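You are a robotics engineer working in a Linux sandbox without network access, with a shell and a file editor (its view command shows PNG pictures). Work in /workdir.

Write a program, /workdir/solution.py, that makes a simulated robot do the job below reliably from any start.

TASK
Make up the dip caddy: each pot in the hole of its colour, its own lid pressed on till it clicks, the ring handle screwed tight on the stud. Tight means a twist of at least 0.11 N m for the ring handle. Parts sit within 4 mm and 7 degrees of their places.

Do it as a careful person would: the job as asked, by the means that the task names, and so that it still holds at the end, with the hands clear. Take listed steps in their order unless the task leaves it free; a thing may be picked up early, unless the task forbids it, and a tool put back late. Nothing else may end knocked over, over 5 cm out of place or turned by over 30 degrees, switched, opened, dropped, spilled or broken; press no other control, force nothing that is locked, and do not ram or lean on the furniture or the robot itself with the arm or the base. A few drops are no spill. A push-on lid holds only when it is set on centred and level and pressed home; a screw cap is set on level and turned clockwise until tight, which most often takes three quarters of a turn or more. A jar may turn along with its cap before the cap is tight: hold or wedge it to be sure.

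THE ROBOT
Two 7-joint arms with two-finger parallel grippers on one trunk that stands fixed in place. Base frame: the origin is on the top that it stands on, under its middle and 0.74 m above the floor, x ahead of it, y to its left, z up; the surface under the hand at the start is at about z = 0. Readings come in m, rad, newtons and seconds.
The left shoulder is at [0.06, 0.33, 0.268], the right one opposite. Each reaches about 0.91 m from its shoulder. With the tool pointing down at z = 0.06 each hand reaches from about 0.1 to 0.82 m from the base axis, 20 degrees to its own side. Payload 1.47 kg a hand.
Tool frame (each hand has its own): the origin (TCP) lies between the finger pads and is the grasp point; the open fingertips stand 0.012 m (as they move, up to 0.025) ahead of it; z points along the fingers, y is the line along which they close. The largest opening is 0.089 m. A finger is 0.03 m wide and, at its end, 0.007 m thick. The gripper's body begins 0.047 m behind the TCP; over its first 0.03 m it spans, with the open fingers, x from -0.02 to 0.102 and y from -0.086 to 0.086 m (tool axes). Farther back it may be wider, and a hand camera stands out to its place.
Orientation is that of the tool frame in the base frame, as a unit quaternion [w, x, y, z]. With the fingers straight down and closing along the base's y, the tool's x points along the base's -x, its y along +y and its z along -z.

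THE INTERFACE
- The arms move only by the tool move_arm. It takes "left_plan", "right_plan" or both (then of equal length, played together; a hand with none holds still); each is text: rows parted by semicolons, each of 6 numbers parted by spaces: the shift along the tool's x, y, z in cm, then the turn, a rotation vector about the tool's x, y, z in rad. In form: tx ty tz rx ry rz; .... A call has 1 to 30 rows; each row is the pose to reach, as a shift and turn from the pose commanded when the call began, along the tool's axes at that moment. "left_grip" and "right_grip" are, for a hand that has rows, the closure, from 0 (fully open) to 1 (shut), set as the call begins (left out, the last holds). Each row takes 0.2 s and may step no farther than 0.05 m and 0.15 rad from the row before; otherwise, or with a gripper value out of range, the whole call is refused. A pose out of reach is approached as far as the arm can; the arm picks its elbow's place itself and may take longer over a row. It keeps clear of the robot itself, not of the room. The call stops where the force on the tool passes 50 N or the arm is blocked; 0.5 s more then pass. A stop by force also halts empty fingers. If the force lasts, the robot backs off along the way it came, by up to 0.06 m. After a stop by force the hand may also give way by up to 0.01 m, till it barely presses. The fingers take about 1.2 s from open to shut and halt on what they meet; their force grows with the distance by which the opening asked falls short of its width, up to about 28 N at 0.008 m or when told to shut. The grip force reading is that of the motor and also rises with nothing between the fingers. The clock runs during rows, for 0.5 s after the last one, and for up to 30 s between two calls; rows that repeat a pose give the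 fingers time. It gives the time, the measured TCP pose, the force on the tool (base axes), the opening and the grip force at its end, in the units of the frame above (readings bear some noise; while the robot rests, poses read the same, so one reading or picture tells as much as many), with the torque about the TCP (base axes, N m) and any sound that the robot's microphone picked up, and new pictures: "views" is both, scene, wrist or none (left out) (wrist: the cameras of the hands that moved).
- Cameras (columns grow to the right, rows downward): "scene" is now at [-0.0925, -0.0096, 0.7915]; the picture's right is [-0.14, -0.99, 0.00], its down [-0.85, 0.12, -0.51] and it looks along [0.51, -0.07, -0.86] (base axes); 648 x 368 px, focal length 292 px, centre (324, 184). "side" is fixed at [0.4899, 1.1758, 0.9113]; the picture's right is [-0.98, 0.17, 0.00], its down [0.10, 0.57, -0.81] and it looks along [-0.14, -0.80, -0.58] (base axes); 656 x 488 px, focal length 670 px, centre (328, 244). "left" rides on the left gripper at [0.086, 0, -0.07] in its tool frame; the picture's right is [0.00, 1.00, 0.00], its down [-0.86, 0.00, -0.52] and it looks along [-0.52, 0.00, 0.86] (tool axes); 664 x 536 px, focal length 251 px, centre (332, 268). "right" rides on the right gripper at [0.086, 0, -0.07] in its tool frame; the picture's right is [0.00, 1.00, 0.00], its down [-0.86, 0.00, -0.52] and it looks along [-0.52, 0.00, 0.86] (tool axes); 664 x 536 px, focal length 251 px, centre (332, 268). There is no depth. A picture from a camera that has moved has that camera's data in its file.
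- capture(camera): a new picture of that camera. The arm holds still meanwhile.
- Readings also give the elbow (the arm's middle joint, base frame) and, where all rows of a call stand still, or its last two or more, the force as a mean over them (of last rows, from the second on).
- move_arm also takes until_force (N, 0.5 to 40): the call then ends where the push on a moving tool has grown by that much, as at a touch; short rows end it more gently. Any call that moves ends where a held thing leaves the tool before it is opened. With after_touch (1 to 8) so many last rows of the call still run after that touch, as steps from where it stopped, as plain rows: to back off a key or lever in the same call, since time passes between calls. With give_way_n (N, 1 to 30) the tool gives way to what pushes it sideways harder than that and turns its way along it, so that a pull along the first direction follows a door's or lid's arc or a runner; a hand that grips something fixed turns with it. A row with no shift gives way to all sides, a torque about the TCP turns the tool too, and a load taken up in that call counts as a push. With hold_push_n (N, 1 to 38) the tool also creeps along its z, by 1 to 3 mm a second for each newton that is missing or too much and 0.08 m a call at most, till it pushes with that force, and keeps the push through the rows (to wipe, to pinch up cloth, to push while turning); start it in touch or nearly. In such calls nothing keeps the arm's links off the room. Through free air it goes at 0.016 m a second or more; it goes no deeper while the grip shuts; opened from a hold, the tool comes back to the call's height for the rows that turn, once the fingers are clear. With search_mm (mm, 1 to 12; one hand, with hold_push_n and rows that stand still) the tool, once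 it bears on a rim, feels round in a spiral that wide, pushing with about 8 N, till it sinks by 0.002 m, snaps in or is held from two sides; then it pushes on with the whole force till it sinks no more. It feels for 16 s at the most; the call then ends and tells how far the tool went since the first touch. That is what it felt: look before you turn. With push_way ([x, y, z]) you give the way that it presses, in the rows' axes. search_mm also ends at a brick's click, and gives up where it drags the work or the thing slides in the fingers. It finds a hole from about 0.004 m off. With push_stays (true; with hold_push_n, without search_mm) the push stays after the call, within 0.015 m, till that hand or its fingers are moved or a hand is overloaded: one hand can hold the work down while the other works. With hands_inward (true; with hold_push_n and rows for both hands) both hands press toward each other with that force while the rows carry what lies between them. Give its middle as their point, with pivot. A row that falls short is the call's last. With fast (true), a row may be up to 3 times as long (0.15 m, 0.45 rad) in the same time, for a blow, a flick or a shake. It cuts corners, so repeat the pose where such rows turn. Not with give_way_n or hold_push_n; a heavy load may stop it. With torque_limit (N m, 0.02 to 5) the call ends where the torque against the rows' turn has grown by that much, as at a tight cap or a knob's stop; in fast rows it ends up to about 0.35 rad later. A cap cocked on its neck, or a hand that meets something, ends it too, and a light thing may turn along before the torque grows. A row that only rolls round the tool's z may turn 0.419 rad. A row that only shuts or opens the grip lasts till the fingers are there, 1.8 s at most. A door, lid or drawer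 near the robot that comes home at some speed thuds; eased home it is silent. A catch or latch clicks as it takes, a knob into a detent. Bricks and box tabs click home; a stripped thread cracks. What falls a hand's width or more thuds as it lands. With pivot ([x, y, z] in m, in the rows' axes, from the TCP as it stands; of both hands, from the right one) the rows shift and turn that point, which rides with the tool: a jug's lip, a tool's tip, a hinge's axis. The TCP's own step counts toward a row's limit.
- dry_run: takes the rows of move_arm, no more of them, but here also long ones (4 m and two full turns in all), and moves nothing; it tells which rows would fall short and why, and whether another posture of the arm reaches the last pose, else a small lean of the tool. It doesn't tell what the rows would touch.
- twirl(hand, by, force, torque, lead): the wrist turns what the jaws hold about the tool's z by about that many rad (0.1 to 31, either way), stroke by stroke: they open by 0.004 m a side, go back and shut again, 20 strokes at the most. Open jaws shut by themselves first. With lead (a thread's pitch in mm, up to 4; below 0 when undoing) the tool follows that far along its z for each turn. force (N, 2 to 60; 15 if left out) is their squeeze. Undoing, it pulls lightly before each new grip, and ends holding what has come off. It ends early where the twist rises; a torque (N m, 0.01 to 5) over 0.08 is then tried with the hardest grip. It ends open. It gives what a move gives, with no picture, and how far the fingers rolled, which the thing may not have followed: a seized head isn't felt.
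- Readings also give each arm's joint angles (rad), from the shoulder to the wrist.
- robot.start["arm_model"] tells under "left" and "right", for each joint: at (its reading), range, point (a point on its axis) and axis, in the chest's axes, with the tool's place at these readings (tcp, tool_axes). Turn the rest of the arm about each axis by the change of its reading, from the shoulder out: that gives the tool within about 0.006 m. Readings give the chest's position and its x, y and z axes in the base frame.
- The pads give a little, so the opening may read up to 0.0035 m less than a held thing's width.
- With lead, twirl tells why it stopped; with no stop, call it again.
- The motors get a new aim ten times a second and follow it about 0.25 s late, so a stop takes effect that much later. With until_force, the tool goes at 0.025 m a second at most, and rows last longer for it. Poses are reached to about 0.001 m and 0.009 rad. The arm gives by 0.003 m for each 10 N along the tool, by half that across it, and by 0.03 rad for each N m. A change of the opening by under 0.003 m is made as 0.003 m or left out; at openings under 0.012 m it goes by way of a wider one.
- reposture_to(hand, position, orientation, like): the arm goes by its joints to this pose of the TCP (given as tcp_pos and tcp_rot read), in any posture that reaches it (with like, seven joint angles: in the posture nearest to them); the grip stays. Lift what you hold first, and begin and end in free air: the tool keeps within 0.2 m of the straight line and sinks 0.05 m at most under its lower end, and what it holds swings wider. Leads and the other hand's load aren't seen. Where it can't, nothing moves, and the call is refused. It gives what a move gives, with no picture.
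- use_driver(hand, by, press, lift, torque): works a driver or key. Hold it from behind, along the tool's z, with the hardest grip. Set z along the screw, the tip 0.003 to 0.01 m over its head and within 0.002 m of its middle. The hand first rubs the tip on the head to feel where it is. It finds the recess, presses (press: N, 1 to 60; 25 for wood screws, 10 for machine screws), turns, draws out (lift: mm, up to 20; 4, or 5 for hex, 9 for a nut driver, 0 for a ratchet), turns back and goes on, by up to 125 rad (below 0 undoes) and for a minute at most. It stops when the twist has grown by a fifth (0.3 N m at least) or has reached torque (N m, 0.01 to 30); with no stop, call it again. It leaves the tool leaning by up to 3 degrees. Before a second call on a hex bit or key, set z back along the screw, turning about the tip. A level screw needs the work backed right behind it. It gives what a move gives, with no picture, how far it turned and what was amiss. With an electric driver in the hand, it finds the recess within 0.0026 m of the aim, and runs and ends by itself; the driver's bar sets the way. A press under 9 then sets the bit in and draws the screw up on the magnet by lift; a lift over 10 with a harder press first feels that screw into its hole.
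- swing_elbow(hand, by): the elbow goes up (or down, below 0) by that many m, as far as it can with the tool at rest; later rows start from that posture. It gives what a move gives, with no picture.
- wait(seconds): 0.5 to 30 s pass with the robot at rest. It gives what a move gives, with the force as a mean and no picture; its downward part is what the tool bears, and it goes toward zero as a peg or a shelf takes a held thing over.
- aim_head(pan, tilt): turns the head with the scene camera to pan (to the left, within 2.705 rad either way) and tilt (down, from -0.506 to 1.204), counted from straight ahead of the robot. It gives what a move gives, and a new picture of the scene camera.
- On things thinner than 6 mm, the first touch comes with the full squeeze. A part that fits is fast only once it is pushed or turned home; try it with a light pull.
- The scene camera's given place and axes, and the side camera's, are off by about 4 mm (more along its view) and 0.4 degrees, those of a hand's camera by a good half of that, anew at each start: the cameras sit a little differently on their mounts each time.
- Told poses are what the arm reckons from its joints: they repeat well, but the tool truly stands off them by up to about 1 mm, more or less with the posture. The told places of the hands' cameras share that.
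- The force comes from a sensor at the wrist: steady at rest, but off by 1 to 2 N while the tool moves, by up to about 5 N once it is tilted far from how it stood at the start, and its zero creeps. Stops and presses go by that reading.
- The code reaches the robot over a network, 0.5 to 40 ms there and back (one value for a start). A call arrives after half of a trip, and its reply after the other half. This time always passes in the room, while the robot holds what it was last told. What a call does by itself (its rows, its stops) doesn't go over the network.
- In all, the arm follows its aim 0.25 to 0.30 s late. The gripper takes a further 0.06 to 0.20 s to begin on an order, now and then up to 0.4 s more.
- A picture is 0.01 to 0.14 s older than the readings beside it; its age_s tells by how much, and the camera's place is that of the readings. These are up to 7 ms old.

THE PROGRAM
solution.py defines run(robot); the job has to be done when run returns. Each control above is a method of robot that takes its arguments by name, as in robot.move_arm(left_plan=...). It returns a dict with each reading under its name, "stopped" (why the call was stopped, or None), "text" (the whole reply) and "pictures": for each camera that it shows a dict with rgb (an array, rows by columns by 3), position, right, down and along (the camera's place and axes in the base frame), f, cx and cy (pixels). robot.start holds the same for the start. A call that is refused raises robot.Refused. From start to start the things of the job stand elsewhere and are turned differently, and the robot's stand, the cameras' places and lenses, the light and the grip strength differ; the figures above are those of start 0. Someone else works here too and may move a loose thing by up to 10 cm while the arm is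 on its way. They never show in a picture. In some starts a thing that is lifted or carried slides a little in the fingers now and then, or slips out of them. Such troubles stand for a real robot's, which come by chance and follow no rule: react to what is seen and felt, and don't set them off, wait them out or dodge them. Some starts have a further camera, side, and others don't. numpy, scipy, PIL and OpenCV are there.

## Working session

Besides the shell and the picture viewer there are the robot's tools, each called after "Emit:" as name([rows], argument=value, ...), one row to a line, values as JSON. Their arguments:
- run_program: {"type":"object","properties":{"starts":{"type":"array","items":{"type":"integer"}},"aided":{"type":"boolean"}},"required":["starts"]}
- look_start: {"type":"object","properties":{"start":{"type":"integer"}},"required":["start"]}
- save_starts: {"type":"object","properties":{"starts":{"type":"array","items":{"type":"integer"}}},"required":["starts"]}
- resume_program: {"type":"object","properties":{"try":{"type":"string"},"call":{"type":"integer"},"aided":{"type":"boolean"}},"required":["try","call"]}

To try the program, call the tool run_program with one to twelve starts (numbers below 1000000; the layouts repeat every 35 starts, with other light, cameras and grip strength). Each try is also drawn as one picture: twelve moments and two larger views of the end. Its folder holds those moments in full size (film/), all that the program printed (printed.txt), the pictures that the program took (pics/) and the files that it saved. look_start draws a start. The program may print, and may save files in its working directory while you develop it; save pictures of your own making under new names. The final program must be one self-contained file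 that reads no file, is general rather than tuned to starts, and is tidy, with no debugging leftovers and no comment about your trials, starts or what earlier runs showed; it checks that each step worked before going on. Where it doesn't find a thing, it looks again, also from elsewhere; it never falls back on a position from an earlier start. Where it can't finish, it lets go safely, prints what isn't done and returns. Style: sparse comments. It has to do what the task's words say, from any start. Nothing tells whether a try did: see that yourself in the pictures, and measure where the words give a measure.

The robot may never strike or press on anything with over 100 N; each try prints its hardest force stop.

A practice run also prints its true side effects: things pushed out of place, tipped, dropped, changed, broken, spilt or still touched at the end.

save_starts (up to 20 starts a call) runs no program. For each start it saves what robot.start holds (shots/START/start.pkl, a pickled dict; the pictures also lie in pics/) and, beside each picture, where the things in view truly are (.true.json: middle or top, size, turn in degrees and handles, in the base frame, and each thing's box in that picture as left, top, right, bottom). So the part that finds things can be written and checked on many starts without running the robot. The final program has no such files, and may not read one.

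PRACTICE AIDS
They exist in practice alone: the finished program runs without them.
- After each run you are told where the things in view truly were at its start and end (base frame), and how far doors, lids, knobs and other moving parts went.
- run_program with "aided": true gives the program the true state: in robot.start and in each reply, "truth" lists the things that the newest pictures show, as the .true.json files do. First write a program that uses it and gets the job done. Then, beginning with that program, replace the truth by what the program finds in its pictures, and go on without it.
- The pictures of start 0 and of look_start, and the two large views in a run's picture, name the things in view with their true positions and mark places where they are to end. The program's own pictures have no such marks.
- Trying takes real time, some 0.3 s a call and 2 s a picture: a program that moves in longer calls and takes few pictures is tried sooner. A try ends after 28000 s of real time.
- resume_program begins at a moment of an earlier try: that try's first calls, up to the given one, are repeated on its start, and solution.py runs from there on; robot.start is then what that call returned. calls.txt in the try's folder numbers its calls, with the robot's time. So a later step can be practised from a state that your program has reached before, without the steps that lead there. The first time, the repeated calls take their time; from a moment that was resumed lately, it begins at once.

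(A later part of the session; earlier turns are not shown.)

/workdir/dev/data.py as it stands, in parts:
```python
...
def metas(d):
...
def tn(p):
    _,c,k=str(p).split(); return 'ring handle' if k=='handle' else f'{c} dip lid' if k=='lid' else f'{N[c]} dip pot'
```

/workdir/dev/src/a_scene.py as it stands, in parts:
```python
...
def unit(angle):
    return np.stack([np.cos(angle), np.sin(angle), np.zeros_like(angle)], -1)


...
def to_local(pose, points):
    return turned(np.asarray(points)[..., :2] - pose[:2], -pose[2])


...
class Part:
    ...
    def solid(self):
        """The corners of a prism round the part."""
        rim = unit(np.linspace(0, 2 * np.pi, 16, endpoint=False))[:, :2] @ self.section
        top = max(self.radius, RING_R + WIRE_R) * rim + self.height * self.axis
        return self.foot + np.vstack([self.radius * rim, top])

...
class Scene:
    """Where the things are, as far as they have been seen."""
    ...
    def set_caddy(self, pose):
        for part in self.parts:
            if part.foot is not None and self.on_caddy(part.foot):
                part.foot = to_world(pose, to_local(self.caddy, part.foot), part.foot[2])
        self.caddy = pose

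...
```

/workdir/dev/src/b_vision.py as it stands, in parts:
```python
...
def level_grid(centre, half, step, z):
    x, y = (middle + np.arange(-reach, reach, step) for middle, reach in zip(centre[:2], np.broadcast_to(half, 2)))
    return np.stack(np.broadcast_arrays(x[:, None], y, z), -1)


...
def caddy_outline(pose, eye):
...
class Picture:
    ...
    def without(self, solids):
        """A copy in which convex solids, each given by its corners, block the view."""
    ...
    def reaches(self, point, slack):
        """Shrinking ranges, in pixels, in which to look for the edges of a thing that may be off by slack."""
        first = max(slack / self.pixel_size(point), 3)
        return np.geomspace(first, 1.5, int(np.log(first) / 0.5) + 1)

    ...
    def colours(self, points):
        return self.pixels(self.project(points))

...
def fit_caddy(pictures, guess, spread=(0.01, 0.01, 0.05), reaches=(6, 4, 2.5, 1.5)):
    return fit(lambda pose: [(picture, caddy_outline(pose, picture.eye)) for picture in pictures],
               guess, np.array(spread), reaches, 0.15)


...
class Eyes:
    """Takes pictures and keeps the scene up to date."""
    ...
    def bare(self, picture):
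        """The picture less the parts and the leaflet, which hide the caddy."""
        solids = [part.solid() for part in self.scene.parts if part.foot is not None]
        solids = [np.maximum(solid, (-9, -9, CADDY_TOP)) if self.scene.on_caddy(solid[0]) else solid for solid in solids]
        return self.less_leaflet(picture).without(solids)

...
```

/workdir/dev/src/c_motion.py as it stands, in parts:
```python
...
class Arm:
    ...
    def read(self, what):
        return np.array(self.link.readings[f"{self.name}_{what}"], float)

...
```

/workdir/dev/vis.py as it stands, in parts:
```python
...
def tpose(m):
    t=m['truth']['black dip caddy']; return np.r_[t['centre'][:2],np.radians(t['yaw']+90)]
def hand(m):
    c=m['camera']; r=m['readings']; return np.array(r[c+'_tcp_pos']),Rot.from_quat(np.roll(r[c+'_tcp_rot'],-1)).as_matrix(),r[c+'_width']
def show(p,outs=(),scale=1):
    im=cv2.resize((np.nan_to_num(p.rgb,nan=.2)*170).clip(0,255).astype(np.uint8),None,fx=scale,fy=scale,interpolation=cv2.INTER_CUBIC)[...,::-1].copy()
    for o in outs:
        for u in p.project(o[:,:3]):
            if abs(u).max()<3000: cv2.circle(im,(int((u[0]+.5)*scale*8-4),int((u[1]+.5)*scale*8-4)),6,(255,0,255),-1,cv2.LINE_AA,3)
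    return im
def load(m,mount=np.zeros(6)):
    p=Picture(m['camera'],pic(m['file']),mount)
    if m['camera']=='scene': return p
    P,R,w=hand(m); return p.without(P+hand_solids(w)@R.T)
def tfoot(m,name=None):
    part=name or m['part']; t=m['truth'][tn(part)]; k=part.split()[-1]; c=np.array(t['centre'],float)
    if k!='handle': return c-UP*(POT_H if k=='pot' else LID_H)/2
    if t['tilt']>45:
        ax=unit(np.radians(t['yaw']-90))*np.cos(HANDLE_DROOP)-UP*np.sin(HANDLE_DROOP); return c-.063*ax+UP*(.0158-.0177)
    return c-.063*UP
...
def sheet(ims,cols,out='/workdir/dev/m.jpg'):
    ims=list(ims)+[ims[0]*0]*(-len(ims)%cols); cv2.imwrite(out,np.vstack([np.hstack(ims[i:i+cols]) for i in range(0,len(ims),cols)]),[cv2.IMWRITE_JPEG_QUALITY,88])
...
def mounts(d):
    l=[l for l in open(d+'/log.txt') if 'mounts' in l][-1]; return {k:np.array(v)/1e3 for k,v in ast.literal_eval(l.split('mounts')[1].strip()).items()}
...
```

```bash
cd /workdir && cat /tmp/h2.py; echo ------; cat /tmp/h1.py; echo -----; cat dev/vis.py; echo ------; cat dev/src/y_debug.py dev/src/z_log.py; cat dev/sum.sh
```

```text
exec(open('/workdir/dev/vis.py').read())
C=pickle.load(open('/workdir/dev/heldh.pkl','rb'))
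P=[load(c['m'],c['mount']) for c in C]
def tf(c):
    Pp,R,w=hand(c['m']); cen=np.array(c['t']['centre']); f=cen-.063*UP
    if c['t']['tilt']>1: f=f+R[:,0]*.063*np.sin(np.radians(c['t']['tilt']))*np.sign(c['e'][0]+.0002)
    return f
def boss(f,eye,r,z,half=2.1,n=16):
    b=np.arctan2(*(eye-f)[1::-1]); a=b+np.linspace(-half,half,n)
    return np.c_[f+z*UP+r*unit(a),unit(a+np.pi/2),np.tile(-PALER,(n,1))]
good=[i for i,c in enumerate(C) if c['t']['tilt']<1][::2]
for sgn in(1,):
    q,m=fit(lambda t:[(P[i],boss(tf(C[i]),P[i].eye,*t)) for i in good],np.array([.0065,.0165]),np.array([.002,.002]),(4,3,2,2)); print(q,m)
steps=.003*np.arange(-3,4); rng=np.random.default_rng(0)
R=[]
for i,(c,p) in enumerate(zip(C,P)):
    f=tf(c); Pp,Rm,w=hand(c['m']); nom=f+Rm[:,0]*rng.uniform(-.008,.008)+Rm[:,1]*rng.normal(0,.0005)
    s,m=fit_shift(p,boss(nom,p.eye,*q),(.002,.001,.0003),.002,steps,(0,),.7)
    s2,m2=fit_shift(p,knob_outline(Part('handle',foot=nom),p),(.002,.001,.0003),.002,steps,(0,),.4)
    e=(nom+s-f)@Rm*1e3; e2=(nom+s2-f)@Rm*1e3
    R.append(np.r_[c['tag']=='aim',e[:2],m,e2[:2],m2])
    if np.hypot(*e[:2])>2 or m<.6: print(i,c['tag'],c['t']['tilt'],e.round(1),round(m,2),e2.round(1),round(m2,2))
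R=np.array(R)
for a in(0,1): r=R[R[:,0]==a]; print(a,len(r),np.median(r,0).round(2),r.std(0).round(2),r.min(0).round(2))
------
exec(open('/workdir/dev/vis.py').read())
C=pickle.load(open('/workdir/dev/heldh.pkl','rb'))
ims=[]
for i in map(int,sys.argv[1:]):
    c=C[i]; raw=Picture(c['m']['camera'],pic(c['m']['file']),c['mount']); P,R,w=hand(c['m'])
    h=Part('handle',foot=P-HANDLE_H*UP)
    im=crop(raw,[knob_outline(h,raw)[::2]],h.foot+0.045*UP,half=50,scale=4)
    cv2.putText(im,f"{i} {c['tag']} t{c['t']['tilt']}",(5,20),0,.6,(255,0,0),2); ims.append(im)
sheet(ims,4)
-----
import sys,warnings; sys.path.insert(0,'/workdir/dev')
from data import *
for _p in ('a_scene','b_vision','c_motion'): exec(compile(open(f'/workdir/dev/src/{_p}.py').read(),_p,'exec'))
def tpose(m):
    t=m['truth']['black dip caddy']; return np.r_[t['centre'][:2],np.radians(t['yaw']+90)]
def hand(m):
    c=m['camera']; r=m['readings']; return np.array(r[c+'_tcp_pos']),Rot.from_quat(np.roll(r[c+'_tcp_rot'],-1)).as_matrix(),r[c+'_width']
def show(p,outs=(),scale=1):
    im=cv2.resize((np.nan_to_num(p.rgb,nan=.2)*170).clip(0,255).astype(np.uint8),None,fx=scale,fy=scale,interpolation=cv2.INTER_CUBIC)[...,::-1].copy()
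    for o in outs:
        for u in p.project(o[:,:3]):
            if abs(u).max()<3000: cv2.circle(im,(int((u[0]+.5)*scale*8-4),int((u[1]+.5)*scale*8-4)),6,(255,0,255),-1,cv2.LINE_AA,3)
    return im
def load(m,mount=np.zeros(6)):
    p=Picture(m['camera'],pic(m['file']),mount)
    if m['camera']=='scene': return p
    P,R,w=hand(m); return p.without(P+hand_solids(w)@R.T)
def tfoot(m,name=None):
    part=name or m['part']; t=m['truth'][tn(part)]; k=part.split()[-1]; c=np.array(t['centre'],float)
    if k!='handle': return c-UP*(POT_H if k=='pot' else LID_H)/2
    if t['tilt']>45:
        ax=unit(np.radians(t['yaw']-90))*np.cos(HANDLE_DROOP)-UP*np.sin(HANDLE_DROOP); return c-.063*ax+UP*(.0158-.0177)
    return c-.063*UP
def crop(p,outs,centre,half=45,scale=3):
    u=p.project(centre); im=cv2.copyMakeBorder(show(p,outs,scale),600,600,600,600,0); x,y=(u*scale).clip(-300,2300).astype(int)+600; h=half*scale
    return cv2.resize(im[y-h:y+h,x-h:x+h],(2*h,2*h))
def sheet(ims,cols,out='/workdir/dev/m.jpg'):
    ims=list(ims)+[ims[0]*0]*(-len(ims)%cols); cv2.imwrite(out,np.vstack([np.hstack(ims[i:i+cols]) for i in range(0,len(ims),cols)]),[cv2.IMWRITE_JPEG_QUALITY,88])
import pickle,time
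np.set_printoptions(suppress=True,linewidth=160)
MOUNTS=pickle.load(open('/workdir/dev/mounts.pkl','rb'))
def cal(m): return load(m,MOUNTS.get((m['file'].split('/pics')[0],m['camera']),np.zeros(6)))
import ast
def mounts(d):
    l=[l for l in open(d+'/log.txt') if 'mounts' in l][-1]; return {k:np.array(v)/1e3 for k,v in ast.literal_eval(l.split('mounts')[1].strip()).items()}
def at(d,clock):
    M=metas(d); m=min(M,key=lambda m:abs(m['readings']['clock']-clock)); return m,load(m,mounts(d)[m['camera']])
------


import time as _t
_T0 = _t.time()
def dbg(*a):
    with open("log.txt", "a") as f: print(*a, file=f)
def _trace(self, what, arm, v):
    dbg(f"   {self.link.readings['clock']:.0f} {what} {v:.4f} F {arm.read('force')} M {arm.read('moment')}")
Job.trace = _trace
def _note(self, trouble):
    dbg(f"TROUBLE {self.link.readings['clock']:.0f} s: {trouble}")
Job.note = _note
_grab = Job.grab
def _grab2(self, part, grasp):
    ok = _grab(self, part, grasp)
    p = grasp.arm.to_polar(grasp.state)
    dbg(f"{self.link.readings['clock']:.0f} took {part} {grasp.arm.name} r {p[0]:.2f} twist {np.degrees(p[3]):.0f} pitch {np.degrees(p[4]):.0f} w {grasp.arm.width} dry {Arm.dry} real {_t.time() - _T0:.0f}")
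    return ok
Job.grab = _grab2
Arm.dry = 0
_reh = Arm.rehearse
def _rehearse(self, *paths):
    Arm.dry += 1
    o = _reh(self, *paths)
    if o:
        p = self.to_polar(paths[-1][-1])
        open("dry.txt", "a").write(f"{self.link.readings['clock']:.0f} {self.name} r {p[0]:.2f} b {np.degrees(p[1]):.0f} z {p[2]:.2f} tw {np.degrees(p[3]):.0f} p {np.degrees(p[4]):.0f} {o[29:]}\n")
    return o
Arm.rehearse = _rehearse
_call = Link.call
def _call2(self, control, **a):
    try: r = _call(self, control, **a)
    except Trouble as t:
        dbg("   REFUSED", t, str(a)[:300]); raise
    for n in ("left", "right"):
        if f"{n}_plan" in a or a.get("hand") == n: open("moves.txt", "a").write(f"{r['clock']:.1f} {n} rows {a.get(n + '_plan', '').count(';') + 1} tcp {r[n + '_tcp_pos']} q {r[n + '_joint angles']} elbow {r[n + '_elbow']} F {r[n + '_force']} w {r[n + '_width']} {r['stopped'] or ''}\n")
    if r.get("heard") and r["heard"] != "snap" or (r.get("stopped") and "asked" not in r["stopped"]): dbg("   !!", self.readings["clock"], control, r.get("heard"), r.get("stopped"))
    return r
Link.call = _call2
_travel = Arm.travel
def _travel2(self, path, retrace=True):
    try: _travel(self, path, retrace)
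    except Blocked as b:
        p = self.to_polar(path[-1]); dbg(f"   BLOCKED {self.link.readings['clock']:.0f} {b} goal r {p[0]:.2f} b {np.degrees(p[1]):.0f} z {p[2]:.2f} tw {np.degrees(p[3]):.0f} p {np.degrees(p[4]):.0f}"); raise
Arm.travel = _travel2
_feel = Arm.feel_load
def _feel2(self):
    if self.load and self.width < self.width_asked + 0.001:
        dbg("   LOST", self.load, self.position.round(3), self.width)
    _feel(self)
Arm.feel_load = _feel2


import json, inspect
NAMES = dict(zip(COLOURS, "garlic hot herb almond gravy mustard".split()))
TRUTH = {}
def true_name(part):
    return "ring handle" if part.kind == "handle" else f"{part.colour} dip lid" if part.kind == "lid" else f"{NAMES[part.colour]} dip pot"
def true_foot(part):
    t = TRUTH.get(true_name(part))
    if t is None: return None
    c = np.array(t["centre"], float)
    if part.kind != "handle":
        return c - UP * part.height / 2
    if t["tilt"] > 45:
        ax = unit(np.radians(t["yaw"] - 90)) * np.cos(HANDLE_DROOP) - UP * np.sin(HANDLE_DROOP)
        return c - 0.063 * ax + UP * (0.0158 - 0.0177)
    return c - 0.063 * UP
def _err(part, foot):
    f = true_foot(part)
    return "" if f is None or foot is None else f"err {((foot - f) * 1e3).round(1)} tilt {TRUTH[true_name(part)]['tilt']}"
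_call3 = Link.call
def _call4(self, control, **a):
    r = _call3(self, control, **a)
    if control == "capture":
        seen = {t["name"]: t for t in r.get("truth") or []}
        TRUTH.update(seen)
        st = inspect.stack()
        names = [f.function for f in st]
        part = next((f.frame.f_locals[k] for f in st for k in ("part", "pot", "lid", "handle") if isinstance(f.frame.f_locals.get(k), Part)), None)
        arm = next((f.frame.f_locals["arm"] for f in st if "arm" in f.frame.f_locals), None) if a["camera"] != "scene" else None
        with open("meta.jsonl", "a") as f:
            f.write(json.dumps(dict(camera=a["camera"], tag=next(n for n in names if hasattr(Job, n) and n != "call").replace("view_caddy", "calibrate").replace("watch_caddy", "aim"), part=str(arm.load if arm and arm.load else part), held=bool(arm and arm.load), truth=TRUTH, seen=list(seen),
                readings={k: v for k, v in self.readings.items() if k.startswith(("left_", "right_", "clock"))})) + "\n")
    return r
Link.call = _call4
_look = Eyes.look
def _look2(self, arm):
    before = arm.load and arm.load_foot
    p = _look(self, arm)
    if arm.load: dbg(f"   load {arm.load} moved {((arm.load_foot - before) * 1e3).round(1)}", _err(arm.load, arm.position + arm.axes @ arm.load_foot))
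    return p
Eyes.look = _look2
_find = Eyes.find
def _find2(self, part, picture):
    before = part.foot
    ok = _find(self, part, picture)
    dbg(f"   find {part} {ok}", part.foot.round(4) if ok else "", f"moved {((part.foot - before) * 1e3).round(1)}" if ok and before is not None else "", _err(part, part.foot) if ok else "")
    return ok
Eyes.find = _find2
_stock = Eyes.take_stock
def _stock2(self, pictures):
    _stock(self, pictures)
    dbg(f"STOCK {self.link.readings['clock']:.0f} pics {len(pictures)} caddy {self.scene.caddy.round(4)} leaflet {None if self.scene.leaflet is None else self.scene.leaflet.round(3)} missing {[str(p) for p in self.scene.parts if p.foot is None]}")
    for p in self.scene.parts: dbg("     ", p, None if p.foot is None else p.foot.round(4), _err(p, p.foot))
    dbg("      holes", {k: tuple(map(float, v)) for k, v in self.scene.holes.items()}, "mounts", {k: (v * 1e3).round(1).tolist() for k, v in self.mounts.items()})
Eyes.take_stock = _stock2
_check = Eyes.check_caddy
def _check2(self, picture):
    a = self.anchor
    ok = _check(self, picture)
    if not ok: dbg("   WARN caddy gone?")
    if a is not self.anchor: dbg("   WARN anchor moved", ((self.anchor - a) * 1e3).round(1))
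    t = TRUTH.get("black dip caddy")
    dbg("   caddy", ((self.scene.caddy - self.anchor) * 1e3).round(1), "" if t is None else f"err {((self.scene.caddy[:2] - t['centre'][:2]) * 1e3).round(1)}")
    return ok
Eyes.check_caddy = _check2
import pickle, os
_attempt = Job.attempt
def _attempt2(self, step, *parts):
    if parts:
        r, self.link.robot = self.link.robot, None
        v, self.viewpoints = self.viewpoints, None
        self.link.readings.pop("pictures", None)
        os.makedirs("states", exist_ok=True)
        def flat(o): return {k: x for k, x in vars(o).items() if k not in ("link", "scene")}
        sc = self.scene
        pickle.dump(dict(parts=[vars(p) for p in sc.parts], scene={k: getattr(sc, k) for k in ("caddy", "holes", "leaflet")}, eyes=flat(self.eyes),
                         arms=[{k: x for k, x in flat(a).items() if k != "load"} for a in self.arms]),
                    open(f"states/{self.link.readings['clock']:06.1f}_{parts[0].colour}_{parts[0].kind}.pkl", "wb"))
        self.link.robot, self.viewpoints = r, v
    return _attempt(self, step, *parts)
Job.attempt = _attempt2
def restored(robot, file):
    job, s = Job(robot), pickle.load(open(file, "rb"))
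    for p, v in zip(job.scene.parts, s["parts"]): vars(p).update(v)
    vars(job.scene).update(s["scene"]); vars(job.eyes).update(s["eyes"])
    for a, v in zip(job.arms, s["arms"]): vars(a).update(v)
    return job
#!/bin/bash
# usage: sum.sh 014
for d in $(ls -d /workdir/runs/$1_* | sort -t t -k3 -n); do echo "== $(basename $d): $(tail -1 $d/printed.txt | cut -c1-150) | $(grep took $d/log.txt | tail -1 | grep -o 'dry.*')"; grep "TROUBLE\|BLOCKED\|LOST\|!!\|shifted\|WARN" $d/log.txt | cut -c1-${2:-170} | head -${3:-8}; done
```

```bash
cd /workdir && grep -h "handle down" runs/03[0-4]_*/log.txt | awk '{print $4}' | sort -n | tr '\n' ' '; echo; grep -n -B4 -A8 "caddy gone" runs/034_start133/log.txt runs/034_start134/log.txt | cut -c1-200; grep -c "caddy gone" runs/03[0-4]_*/log.txt | grep -v ":0"
```

```text
-0.0040 -0.0039 -0.0018 -0.0011 -0.0008 -0.0005 -0.0005 -0.0004 -0.0004 -0.0004 -0.0004 -0.0003 -0.0003 -0.0003 -0.0003 -0.0003 -0.0002 -0.0002 -0.0002 -0.0001 -0.0000 -0.0000 0.0032 0.0037 0.0041 0.0041 0.0043 0.0053 0.0057 0.0058 0.0061 0.0069 0.0077 0.0077 0.0080 0.0109 0.0119 
runs/034_start133/log.txt-95-398 took the brown lid left r 0.46 twist -7 pitch 0 w 0.0554 dry 94 real 531
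runs/034_start133/log.txt-96-   load the brown lid moved [ 1.4 -0.5 -1.2] err [ 0.4 -1.   1. ] tilt 1
runs/034_start133/log.txt-97-   caddy [ 0.6 -1.  -1.8] err [-0.6  0.3]
runs/034_start133/log.txt-98-   406 lid down 0.0011 F [ 0.  -0.8  0.8] M [ 0.14 -0.01 -0.01]
runs/034_start133/log.txt:99:   WARN caddy gone?
runs/034_start133/log.txt-100-   caddy [ 0.6 -1.  -1.8] err [-0.6  0.3]
runs/034_start133/log.txt-101-   find the brown lid True [0.2453 0.1506 0.041 ] moved [0.1 1.6 0. ] err [-0.7  0.6  0. ] tilt 0
runs/034_start133/log.txt-102-   428 press touch 0.0003 F [-0.4 -1.   0.9] M [ 0.16 -0.01 -0.03]
runs/034_start133/log.txt-103-   430 pressed -0.0014 F [-3.4  2.3 19.9] M [ 0.33  0.18 -0.02]
runs/034_start133/log.txt-104-   find the yellow lid True [ 0.1539 -0.0498  0.    ] moved [-0.1  0.1  0. ] err [-1.1  0.2  0. ] tilt 0
runs/034_start133/log.txt-105-444 took the yellow lid left r 0.39 twist 1 pitch 0 w 0.0554 dry 100 real 584
runs/034_start133/log.txt-106-   load the yellow lid moved [ 0.4  0.2 -0.7] err [-0.3 -0.5  0.7] tilt 0
runs/034_start133/log.txt-107-   caddy [ 0.5 -0.6 -1.5] err [-0.7  0.6]
--
runs/034_start134/log.txt-108-   481 pressed -0.0015 F [-0.6 -3.2 15.6] M [-0.14  0.04  0.  ]
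runs/034_start134/log.txt-109-   find the orange lid True [ 0.3912 -0.3384  0.    ] moved [ 0.1 -1.3  0. ] err [ 0.2 -0.4  0. ] tilt 0
runs/034_start134/log.txt-110-496 took the orange lid right r 0.33 twist 1 pitch 0 w 0.0552 dry 83 real 629
runs/034_start134/log.txt-111-   load the orange lid moved [ 0.1 -1.3 -0.6] err [ 0.4 -0.2  0.7] tilt 1
runs/034_start134/log.txt:112:   WARN caddy gone?
runs/034_start134/log.txt-113-   caddy [ 0.2 -0.3 -0.4] err [-0.2  0.4]
runs/034_start134/log.txt-114-   526 lid down -0.0060 F [ 0.3 -0.1 -0.3] M [0.01 0.02 0.  ]
runs/034_start134/log.txt-115-TROUBLE 527 s: the orange lid does not go into its place
runs/034_start134/log.txt-116-   load the orange lid moved [ 0.5  0.5 -5.9] err [ 0.8 -0.3  0. ] tilt 0
runs/034_start134/log.txt-117-   find the orange lid True [ 0.2798  0.1724 -0.    ] moved [ 0.   0.1 -0. ] err [-0.2  0.4 -0. ] tilt 0
runs/034_start134/log.txt-118-562 took the orange lid left r 0.27 twist 6 pitch 0 w 0.0552 dry 90 real 706
runs/034_start134/log.txt-119-   load the orange lid moved [ 0.1  0.7 -0.5] err [-0.2  0.4  0.2] tilt 0
runs/034_start134/log.txt-120-   caddy [-0.3  0.2 -0.7] err [-0.6  0.9]
runs/034_start133/log.txt:1
runs/034_start134/log.txt:1
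```

```bash
cd /workdir && tail -40 runs/034_start134/log.txt | cut -c1-200; ls runs/034_start134/states | tail -3; grep -n "^ *[0-9]* " runs/034_start134/calls.txt | head -3; cat dev/data.py; cat dev/build.py
```

```text
      the red lid [ 0.1975 -0.0278  0.039 ] err [0.5 0.2 0. ] tilt 0
      the green lid [0.1965 0.0512 0.039 ] err [ 0.5 -0.8  0. ] tilt 0
      the orange lid [ 0.2867 -0.1058  0.039 ] err [-0.3  0.2  0. ] tilt 0
      the brown lid [ 0.2859 -0.0264  0.039 ] err [-0.1  1.6  0. ] tilt 0
      the yellow lid [0.2837 0.0536 0.039 ] err [-1.3  0.6  0. ] tilt 0
      the ring handle None 
      holes {'yellow': (0.044, 0.08), 'brown': (0.044, 0.0), 'orange': (0.044, -0.08), 'green': (-0.044, 0.08), 'red': (-0.044, 0.0), 'white': (-0.044, -0.08)} mounts {'left': [2.1, -2.1, -3.0, 3.3, -
TROUBLE 867 s: the ring handle is nowhere to be seen
STOCK 912 pics 9 caddy [ 0.2418 -0.0274  0.0246] leaflet [ 0.545 -0.045 -0.051] missing ['the ring handle']
      the white pot [ 0.1992 -0.1092  0.006 ] err [ 0.2 -0.2  0. ] tilt 0
      the red pot [ 0.1971 -0.0281  0.006 ] err [ 0.1 -0.1  0. ] tilt 0
      the green pot [0.1967 0.0513 0.006 ] err [ 0.7 -0.7  0. ] tilt 0
      the orange pot [ 0.2876 -0.1064  0.006 ] err [ 0.6 -0.4  0. ] tilt 0
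      the brown pot [ 0.2867 -0.0262  0.006 ] err [0.7 1.8 0. ] tilt 0
      the yellow pot [0.2834 0.0536 0.006 ] err [-1.6  0.6 -0. ] tilt 0
      the white lid [ 0.1993 -0.1088  0.039 ] err [0.3 0.2 0. ] tilt 0
      the red lid [ 0.1975 -0.0278  0.039 ] err [0.5 0.2 0. ] tilt 0
      the green lid [0.1965 0.0512 0.039 ] err [ 0.5 -0.8  0. ] tilt 0
      the orange lid [ 0.2867 -0.1058  0.039 ] err [-0.3  0.2  0. ] tilt 0
      the brown lid [ 0.2859 -0.0264  0.039 ] err [-0.1  1.6  0. ] tilt 0
      the yellow lid [0.2837 0.0536 0.039 ] err [-1.3  0.6  0. ] tilt 0
      the ring handle None 
      holes {'yellow': (0.044, 0.08), 'brown': (0.044, 0.0), 'orange': (0.044, -0.08), 'green': (-0.044, 0.08), 'red': (-0.044, 0.0), 'white': (-0.044, -0.08)} mounts {'left': [2.1, -2.1, -3.0, 3.3, -
TROUBLE 912 s: the ring handle is nowhere to be seen
STOCK 954 pics 9 caddy [ 0.2418 -0.0274  0.0246] leaflet [ 0.545 -0.045 -0.051] missing ['the ring handle']
      the white pot [ 0.1992 -0.1092  0.006 ] err [ 0.2 -0.2  0. ] tilt 0
      the red pot [ 0.1971 -0.0281  0.006 ] err [ 0.1 -0.1  0. ] tilt 0
      the green pot [0.1967 0.0513 0.006 ] err [ 0.7 -0.7  0. ] tilt 0
      the orange pot [ 0.2876 -0.1064  0.006 ] err [ 0.6 -0.4  0. ] tilt 0
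      the brown pot [ 0.2867 -0.0262  0.006 ] err [0.7 1.8 0. ] tilt 0
      the yellow pot [0.2834 0.0536 0.006 ] err [-1.6  0.6 -0. ] tilt 0
      the white lid [ 0.1993 -0.1088  0.039 ] err [0.3 0.2 0. ] tilt 0
      the red lid [ 0.1975 -0.0278  0.039 ] err [0.5 0.2 0. ] tilt 0
      the green lid [0.1965 0.0512 0.039 ] err [ 0.5 -0.8  0. ] tilt 0
      the orange lid [ 0.2867 -0.1058  0.039 ] err [-0.3  0.2  0. ] tilt 0
      the brown lid [ 0.2859 -0.0264  0.039 ] err [-0.1  1.6  0. ] tilt 0
      the yellow lid [0.2837 0.0536 0.039 ] err [-1.3  0.6  0. ] tilt 0
      the ring handle None 
      holes {'yellow': (0.044, 0.08), 'brown': (0.044, 0.0), 'orange': (0.044, -0.08), 'green': (-0.044, 0.08), 'red': (-0.044, 0.0), 'white': (-0.044, -0.08)} mounts {'left': [2.1, -2.1, -3.0, 3.3, -
TROUBLE 954 s: the ring handle is nowhere to be seen
0667.8_ring_handle.pkl
0783.4_ring_handle.pkl
0866.9_ring_handle.pkl
1:1 1.4 s move_arm
2:2 2.4 s move_arm
3:3 2.5 s dry_run
import json, glob, os, numpy as np, cv2
from scipy.spatial.transform import Rotation as Rot
def pic(f):
    p=json.load(open(f[:-4]+'.json')); p['rgb']=cv2.imread(f)[...,::-1].copy(); return p
def metas(d):
    M=[json.loads(l) for l in open(d+'/meta.jsonl')]
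    files=sorted((f for f in glob.glob(d+'/pics/*.png') if not os.path.basename(f).startswith('000')),key=lambda f:int(os.path.basename(f).split('_')[0]))
    k=0
    for m in M:
        c=m['camera']
        while True:
            f=files[k]; k+=1
            if not f.endswith(c+'.png'): continue
            if c=='scene': break
            R=Rot.from_quat(np.roll(m['readings'][c+'_tcp_rot'],-1)).as_matrix()
            if np.linalg.norm(np.array(json.load(open(f[:-4]+'.json'))['position'])-m['readings'][c+'_tcp_pos']-R@[.086,0,-.07])<.008: break
        m['file']=f; m['tag']=m['tag'].replace('reach_for','grab')
    return M
RUNS=sorted(glob.glob('/workdir/runs/01[1-4]_*')); NEW=sorted(d for d in glob.glob('/workdir/runs/0[2-9]*_*') if os.path.exists(d+'/states'))
if __name__=='__main__':
    import collections
    for d in RUNS:
        m=metas(d); print(os.path.basename(d),len(m),end='; ')
    print(collections.Counter((x['tag'],x['held']) for x in m)); print(json.load(open(m[0]['file'][:-4]+'.json'))); print(m[20]['truth']['ring handle'])
N=dict(zip('white red green orange brown yellow'.split(),'garlic hot herb almond gravy mustard'.split()))
def tn(p):
    _,c,k=str(p).split(); return 'ring handle' if k=='handle' else f'{c} dip lid' if k=='lid' else f'{N[c]} dip pot'
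import sys,re
mode=sys.argv[1]
parts={'log':['a_scene','b_vision','c_motion','d_job','y_debug','z_log'],'final':['a_scene','b_vision','c_motion','d_job']}[mode]
src=''.join(open(f'/workdir/dev/src/{p}.py').read() for p in parts)
if mode=='final':
    src=re.sub(r'(?m)^ *self\.trace\(f?".*\n','',src).replace('    def trace(self, *what):\n        pass\n\n','')
if len(sys.argv)>2: src+=open(sys.argv[2]).read()
open('/workdir/solution.py','w').write(src); compile(src,'solution.py','exec'); print(mode,len(src.splitlines()),'lines')
```

```bash
cd /workdir && for d in runs/03[0-4]_*; do n=$(grep -c "handle down" $d/log.txt 2>/dev/null); echo "$(basename $d): $(grep 'handle down' $d/log.txt | awk '{print $4}' | tr '\n' ' ') | $(grep 'load the ring' $d/log.txt | tail -2 | sed 's/ *load the ring handle//' | tr '\n' ';')"; done 2>/dev/null | cut -c1-260; grep -n -A14 "^7[01][0-9] took the ring" runs/034_start134/log.txt | cut -c1-200
```

```text
032_start110: 0.0109 0.0077 0.0053 0.0077 -0.0011  |  moved [-0.2  0.   0.1] err [-0.7 -0.5 -0.2] tilt 1; moved [0. 0. 0.] err [-0.4 -0.  -0.6] tilt 0;
032_start114: -0.0003  |  moved [0.4 0.2 0.1] err [0.3 0.7 0.4] tilt 0; moved [0. 0. 0.] err [-0.2  0.6  0. ] tilt 0;
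032_start116: 0.0119 0.0069 0.0080 -0.0003  |  moved [ 0.1  0.9 -0.1] err [ 0.7 -0.2  0.3] tilt 0; moved [0. 0. 0.] err [ 0.3 -1.1 -0.1] tilt 1;
032_start117: -0.0003  |  moved [-0.3  0.4  0.1] err [-0.4 -0.8 -0.2] tilt 0; moved [0. 0. 0.] err [-0.5 -0.9  0.4] tilt 0;
032_start118: -0.0008  |  moved [0.3 0.2 0.1] err [0.3 0.2 0. ] tilt 0; moved [0. 0. 0.] err [ 0.2  0.5 -1.1] tilt 0;
032_start119: -0.0004  |  moved [0.1 0.1 0.1] err [ 0.1  0.  -0.3] tilt 0; moved [0. 0. 0.] err [-0.1  1.2 -0.3] tilt 1;
032_start120: -0.0002  |  moved [-0.2 -0.3  0.1] err [ 0.3  1.3 -0.3] tilt 0; moved [0. 0. 0.] err [-0.5  0.7  0.1] tilt 0;
032_start121: -0.0002  |  moved [-0.9 -0.1  0.1] err [-0.8  0.1 -0.3] tilt 0; moved [0. 0. 0.] err [-0.3  0.5 -0.1] tilt 0;
032_start122: -0.0039  |  moved [0.1 0.1 0. ] err [ 0.2 -1.1 -0.2] tilt 1; moved [0. 0. 0.] err [0.5 0.3 0.2] tilt 0;
032_start123: -0.0002  |  moved [0.1 0.2 0. ] err [ 0.7 -0.6  0.1] tilt 1; moved [0. 0. 0.] err [-0.2 -0.2  0.2] tilt 0;
032_start149: -0.0004  |  moved [-0.4  0.6  0.1] err [0.2 0.4 0.2] tilt 0; moved [0. 0. 0.] err [-0.3  0.1  0.1] tilt 0;
032_start44: -0.0005  |  moved [ 0.3 -0.2  0.1] err [-0.8 -0.  -0.2] tilt 0; moved [0. 0. 0.] err [-0.2  0.7 -0.7] tilt 0;
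033_start110:  | 
034_start124: -0.0005  |  moved [ 0.5 -0.4  0.2] err [ 0.7 -0.4  0.2] tilt 0; moved [0. 0. 0.] err [ 1.2 -0.4 -0.2] tilt 0;
034_start125: -0.0000  |  moved [-0.3 -0.4  0.1] err [0.7 0.5 0.2] tilt 0; moved [0. 0. 0.] err [-0.   0.5 -0.5] tilt 1;
034_start126: 0.0058 0.0057 0.0061 -0.0018  |  moved [-0.1 -0.3  0.2] err [1.3 0.2 0. ] tilt 1; moved [0. 0. 0.] err [ 0.6 -1.8 -2.1] tilt 3;
034_start127: -0.0004  |  moved [1.  0.8 0.1] err [-0.9  0.1  0.3] tilt 0; moved [0. 0. 0.] err [ 0.1 -0.3 -0. ] tilt 0;
034_start128: 0.0043 0.0041 0.0041 0.0037  |  moved [0.8 0.8 0.2] err [-0.4 -0.2  0.3] tilt 0; moved [0. 0. 0.] err [-1.1 -0.2 -1.3] tilt 2;
034_start129: -0.0004  |  moved [ 0.5 -0.   0.1] err [-0.3 -1.2 -0.4] tilt 0; moved [0. 0. 0.] err [ 0.1 -0.9 -0.5] tilt 0;
034_start130: -0.0003  |  moved [0.2 0.4 0.1] err [ 0.4 -0.1 -0.3] tilt 0; moved [0. 0. 0.] err [ 0.7 -0.1 -0.5] tilt 0;
034_start131: -0.0000  |  moved [-0.2 -0.2  0. ] err [0.5 0.1 0.2] tilt 0; moved [0. 0. 0.] err [ 0.6  0.5 -0.4] tilt 0;
034_start132: -0.0003  |  moved [0.  0.  0.1] err [ 0.1  0.8 -0. ] tilt 1; moved [0. 0. 0.] err [-0.3  0.2 -0.5] tilt 0;
034_start133: -0.0001  |  moved [0.3 0.3 0.1] err [-0.9  1.  -0.5] tilt 1; moved [0. 0. 0.] err [ 0.1  0.9 -0.2] tilt 1;
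034_start134: 0.0032  |  moved [-0.1  0.2  0.1] err [1.1 0.9 0.5] tilt 0; moved [0. 0. 0.] err [ 0.3 -2.2 -5.7] tilt 4;
034_start135: -0.0040  |  moved [-0.6  0.5  0.1] err [-0.5  0.3  0.2] tilt 1; moved [0. 0. 0.] err [-0.6  0.8 -0.1] tilt 1;
148:718 took the ring handle right r 0.58 twist -16 pitch 0 w 0.0056 dry 106 real 882
149-   load the ring handle moved [-0.1  0.2  0.1] err [1.1 0.9 0.5] tilt 0
150-   load the ring handle moved [0. 0. 0.] err [ 0.3 -2.2 -5.7] tilt 4
151-   caddy [ 0.2 -0.1 -0.8] err [-0.2  0.6]
152-   731 handle down 0.0032 F [-0.1 -0.3  0.1] M [-0.01 -0.04  0.  ]
153-TROUBLE 740 s: the fingers did not shut on the ring handle
154-STOCK 783 pics 9 caddy [ 0.2418 -0.0274  0.0246] leaflet [ 0.545 -0.045 -0.051] missing ['the ring handle']
155-      the white pot [ 0.1992 -0.1092  0.006 ] err [ 0.2 -0.2  0. ] tilt 0
156-      the red pot [ 0.1971 -0.0281  0.006 ] err [ 0.1 -0.1  0. ] tilt 0
157-      the green pot [0.1967 0.0513 0.006 ] err [ 0.7 -0.7  0. ] tilt 0
158-      the orange pot [ 0.2876 -0.1064  0.006 ] err [ 0.6 -0.4  0. ] tilt 0
159-      the brown pot [ 0.2867 -0.0262  0.006 ] err [0.7 1.8 0. ] tilt 0
160-      the yellow pot [0.2834 0.0536 0.006 ] err [-1.6  0.6 -0. ] tilt 0
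161-      the white lid [ 0.1993 -0.1088  0.039 ] err [0.3 0.2 0. ] tilt 0
162-      the red lid [ 0.1975 -0.0278  0.039 ] err [0.5 0.2 0. ] tilt 0
```

```bash
cd /workdir && cat > /tmp/g1.py <<'E'
exec(open('/workdir/dev/vis.py').read())
ims=[]
for d,clk in (('runs/034_start133',409),('runs/034_start134',503)):
    M=metas(d); ms=[m for m in M if abs(m['readings']['clock']-clk)<12 and m['tag']=='aim']
    for m in ms:
        p=load(m,mounts(d)[m['camera']]); pose=tpose(m)
        print(d,m['readings']['clock'],m['camera'],m['held'],m['part'],hand(m)[0],pose)
        ims.append(show(p,[caddy_outline(pose,p.eye)]))
sheet(ims,2)
E
python3 /tmp/g1.py
```

```text
runs/034_start133 400.9 left True the brown lid [0.2467 0.151  0.1155] [0.29 0.15 0.  ]
runs/034_start133 409.3 left False the brown lid [0.2441 0.1496 0.1106] [0.29 0.15 0.  ]Traceback (most recent call last):
  File "/tmp/g1.py", line 7, in <module>
    print(d,m['readings']['clock'],m['camera'],m['held'],m['part'],hand(m)[0],pose)
                                                                   ~~~~^^^
  File "<string>", line 7, in hand
KeyError: 'scene_tcp_pos'
```

```bash
cd /workdir && for d in runs/032_start110 runs/032_start116 runs/034_start126 runs/034_start128 runs/032_start122 runs/034_start135; do echo == $d; grep -A4 "handle down" $d/log.txt | cut -c1-150 | head -9; python3 - <<E
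exec(open('/workdir/dev/vis.py').read())
M=metas('$d'); m=[m for m in M if m['held'] and 'handle' in m['part'] and m['tag']=='aim'][-1]
pose=tpose(m); P,R,w=hand(m)
for k,t in m['truth'].items():
    l=to_local(pose,np.array(t['centre']))
    if ('lid' in k or 'handle' in k) and abs(l[1])<.02: print(k,(l*1e3).round(1),t['centre'][2],t['tilt'])
print('tcp',(to_local(pose,P)*1e3).round(1),P[2],'heading',np.degrees(np.arctan2(R[1,0],R[0,0])-pose[2]).round(0))
E
done
```

```text
== runs/032_start110
   560 handle down 0.0109 F [ 0.  -0.4 -0.4] M [0.07 0.   0.  ]
   562 handle down 0.0077 F [-0.2 -0.1  0.4] M [ 0.01 -0.01  0.01]
   565 handle down 0.0053 F [-0.3  0.  -0.6] M [ 0.   -0.04  0.  ]
   567 handle down 0.0077 F [ 0.  -0.5  0.6] M [0.01 0.05 0.  ]
   571 handle down -0.0011 F [ 0.   3.8 -1.1] M [-0.01 -0.05  0.02]
   581 stroke 2.59 None -0.0007 F [-6.8 -0.4  6.1] M [-0.09  0.26  0.03]
   594 stroke 5.74 None -0.0006 F [-1.3  2.   5.9] M [0.02 0.02 0.03]
   607 stroke 8.88 None -0.0011 F [-6.8 -3.4  4. ] M [-0.13  0.11  0.03]
   619 stroke 12.02 None -0.0012 F [-0.9  1.3  3.3] M [ 0.07 -0.01  0.02]
red dip lid [45.  -0.6] 0.044 0
brown dip lid [-43.    0.5] 0.044 0
ring handle [ 1. -0.] 0.142 0
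tcp [ 0.7 -0.1] 0.2048 heading 89.0
== runs/032_start116
   483 handle down 0.0119 F [-0.2 -0.5 -0.8] M [ 0.07 -0.04  0.  ]
   485 handle down 0.0069 F [-0.4 -0.5 -0.8] M [ 0.07 -0.07  0.  ]
   487 handle down 0.0080 F [-0.3 -0.8 -0.1] M [ 0.06 -0.03 -0.01]
   491 handle down -0.0003 F [ 0.1 -1.8 -2.2] M [ 0.12 -0.03 -0.03]
   500 stroke 2.24 None -0.0008 F [-6.8  0.6  4.6] M [-0.05 -0.04  0.01]
   512 stroke 5.38 None -0.0008 F [-6.9 -0.7  4.5] M [ 0.01 -0.02  0.01]
   525 stroke 8.52 None -0.0002 F [-6.3  2.9  3.9] M [0.05 0.01 0.01]
   537 stroke 11.67 None -0.0004 F [-5.   4.   1.4] M [0.03 0.   0.02]
red dip lid [46.  0.] 0.044 0
brown dip lid [-44.   0.] 0.044 0
ring handle [-1.  0.] 0.142 1
tcp [-1.   0.7] 0.2049 heading 90.0
== runs/034_start126
   656 handle down 0.0058 F [ 0.6 -0.7  0.5] M [0.08 0.04 0.01]
   659 handle down 0.0057 F [ 0.8 -0.7  0.3] M [0.08 0.1  0.01]
   662 handle down 0.0061 F [ 1.  -0.7  0.8] M [0.05 0.08 0.  ]
   666 handle down -0.0018 F [ 0.4 -1.3  0.6] M [-0.01  0.06  0.  ]
   676 stroke 2.00 None 0.0001 F [ 0.3 -1.6  3.3] M [0.04 0.16 0.02]
   688 stroke 5.14 None -0.0004 F [ 1.  -0.2  3.2] M [ 0.04 -0.09  0.03]
   700 stroke 8.29 None -0.0007 F [-0.4 -4.2  4. ] M [0.01 0.14 0.02]
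   713 stroke 11.43 None -0.0012 F [ 1.6 -3.   3.8] M [0.01 0.16 0.03]
red dip lid [45.   0.4] 0.044 0
brown dip lid [-43.   -1.3] 0.044 0
ring handle [-0.1  1. ] 0.143 3
tcp [ 0.  -0.6] 0.2044 heading 90.0
== runs/034_start128
   519 handle down 0.0043 F [-0.3  0.1  0. ] M [ 0.02 -0.05  0.  ]
   522 handle down 0.0041 F [-0.8 -0.1 -0.2] M [ 0.05 -0.07  0.01]
   525 handle down 0.0041 F [-0.5  0.   0.1] M [ 0.01 -0.06  0.  ]
   528 handle down 0.0037 F [-0.9 -0.2 -0.2] M [ 0.04 -0.02  0.01]
   535 stroke 0.95 None -0.0004 F [-3.2 -0.2  4.6] M [0.05 0.07 0.  ]
   548 stroke 4.10 None -0.0013 F [-4.   0.7  3. ] M [0.15 0.05 0.  ]
   561 stroke 7.24 None -0.0009 F [-2.8  0.2  4.3] M [-0.02 -0.04  0.03]
   573 stroke 10.38 None -0.0011 F [-1.9  1.8  2. ] M [ 0.03 -0.05  0.03]
brown dip lid [-45.   1.] 0.044 0
ring handle [ 0. -1.] 0.143 2
red dip lid [45.  1.] 0.044 0
tcp [ 0.3 -0.7] 0.2051 heading -90.0
== runs/032_start122
   541 handle down -0.0039 F [0.2 0.1 0.6] M [0.02 0.04 0.01]
   554 stroke 3.45 None -0.0009 F [-2.9  4.1  2.9] M [0.03 0.06 0.02]
   566 stroke 6.59 None -0.0012 F [-3.2  0.7  5.4] M [0.05 0.06 0.02]
   579 stroke 9.73 None -0.0005 F [-3.7  3.5  2.8] M [0.05 0.05 0.01]
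   591 stroke 12.88 None -0.0002 F [-2.   0.8  3.4] M [0.06 0.04 0.02]
red dip lid [46.3  0.2] 0.044 0
brown dip lid [-45.4  -1.3] 0.044 0
ring handle [0.1 1. ] 0.142 0
tcp [-0.4  1.7] 0.2043 heading -91.0
== runs/034_start135
   530 handle down -0.0040 F [-0.6  0.4  0.3] M [-0.13 -0.07  0.01]
   540 stroke 2.38 None 0.0002 F [-2.5  2.3  4.5] M [-0.01 -0.07  0.02]
   552 stroke 5.53 None -0.0000 F [ 1.  -1.9  4. ] M [ 0.01 -0.05  0.03]
   565 stroke 8.67 None -0.0004 F [-2.3  2.1  4.2] M [-0.06 -0.02  0.03]
   578 stroke 11.81 None -0.0018 F [-2.5 -1.3  5.4] M [-0.02 -0.02  0.04]
red dip lid [45.1  0.9] 0.044 0
brown dip lid [-45.3   1.1] 0.044 0
ring handle [-1.  -0.1] 0.14 1
tcp [-1.   0.2] 0.2029 heading 90.0
```

```bash
cd /workdir && cat > /tmp/g1.py <<'E'
exec(open('/workdir/dev/vis.py').read())
ims=[]
for d,clk in (('runs/034_start133',409),('runs/034_start134',503)):
    M=metas(d); ms=[m for m in M if abs(m['readings']['clock']-clk)<6 and m['tag']=='aim' and m['camera']!='scene']
    for m in ms:
        p=load(m,mounts(d)[m['camera']]); pose=tpose(m)
        print(d,m['readings']['clock'],m['camera'],m['held'],m['part'],hand(m)[0],pose)
        ims.append(show(p,[caddy_outline(pose,p.eye)]))
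sheet(ims,2)
E
python3 /tmp/g1.py
```

```text
runs/034_start133 409.3 left False the brown lid [0.2441 0.1496 0.1106] [0.29 0.15 0.  ]
runs/034_start134 499.3 right True the orange lid [ 0.2876 -0.1052  0.1133] [ 0.242      -0.028       3.15904595]
```

View /workdir/dev/m.jpg

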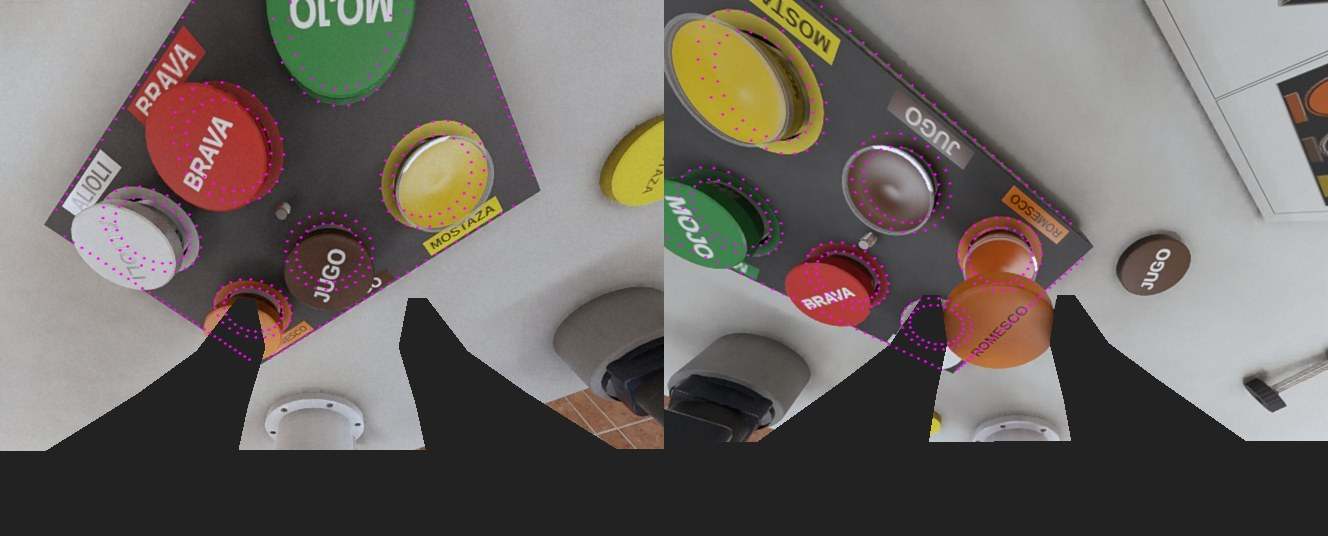

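```bash
cd /workdir && cat > /tmp/g2.py <<'E'
exec(open('/workdir/dev/vis.py').read())
import glob
def scene_of(m):
    sc=Scene(); pose=tpose(m); sc.caddy=pose
    for p in sc.parts:
        if m['held'] and str(p)==m['part']: continue
        if tn(p) in m['truth']:
            p.foot=tfoot(m,str(p))
            if p.kind=='handle':
                t=m['truth']['ring handle']; p.lying=t['tilt']>45; p.yaw=np.radians(t['yaw']-90)
    return sc
out=[]; rng=np.random.default_rng(0)
for d in sorted(glob.glob('runs/034_*'))+sorted(glob.glob('runs/032_*')):
    mt=mounts(d)
    for m in metas(d):
        if m['tag']!='aim' or m['camera']=='scene': continue
        p=load(m,mt[m['camera']]); sc=scene_of(m); E=Eyes(None,sc); pose=sc.caddy
        if m['held']:
            part=next(q for q in sc.parts if str(q)==m['part']); p=p.without([replace(part,foot=tfoot(m),lying=False).solid()])
        view=[E.bare(p)]; reaches=p.reaches(np.r_[pose[:2],0],.0025)
        seen=np.isfinite(view[0].colours(caddy_outline(pose,p.eye)[:,:3])).mean()
        q,mm=fit_caddy(view,pose,(.0015,.0015,.01),reaches)
        wrong=0
        if len(out)%6==0:
            a=rng.uniform(0,6.28); w=pose+np.r_[unit(a)[:2]*rng.uniform(.03,.1),rng.normal(0,.1)]
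            sc.set_caddy(w); view=[E.bare(p)]
            guesses = w + level_grid((0, 0), 0.01, 0.004, 0).reshape(-1, 3) + (0.002, 0.002, 0)
            wrong=max(fit_caddy(view,g,reaches=reaches)[1] for g in guesses)
        out.append((d[-8:],m['readings']['clock'],seen,mm,wrong))
pickle.dump(out,open('/tmp/g2.pkl','wb'))
A=np.array([o[2:] for o in out]); print(len(A),np.percentile(A[:,1],[0,1,2,5,10,50]).round(2), np.percentile(A[A[:,2]>0,2],[50,90,95,99,100]).round(2))
for o in sorted(out,key=lambda o:o[3])[:14]: print(o[0],o[1],round(o[2],2),round(o[3],2))
E
time python3 /tmp/g2.py 2>&1 | tail -20
```

```text
602 [0.5  0.61 0.63 0.67 0.72 0.84] [0.18 0.28 0.32 0.38 0.62]
start133 409.3 0.36 0.5
start134 499.3 0.29 0.53
start133 307.5 0.39 0.6
start124 448.9 0.36 0.6
start135 349.3 0.29 0.6
start118 327.0 0.26 0.61
start134 616.7 0.39 0.61
start117 262.8 0.27 0.62
start130 351.9 0.23 0.63
start119 373.9 0.27 0.63
start135 358.1 0.34 0.63
start132 433.4 0.33 0.63
start127 475.0 0.27 0.63
start133 274.3 0.34 0.64
real	1m41.691s
user	1m34.072s
sys	0m1.657s
```

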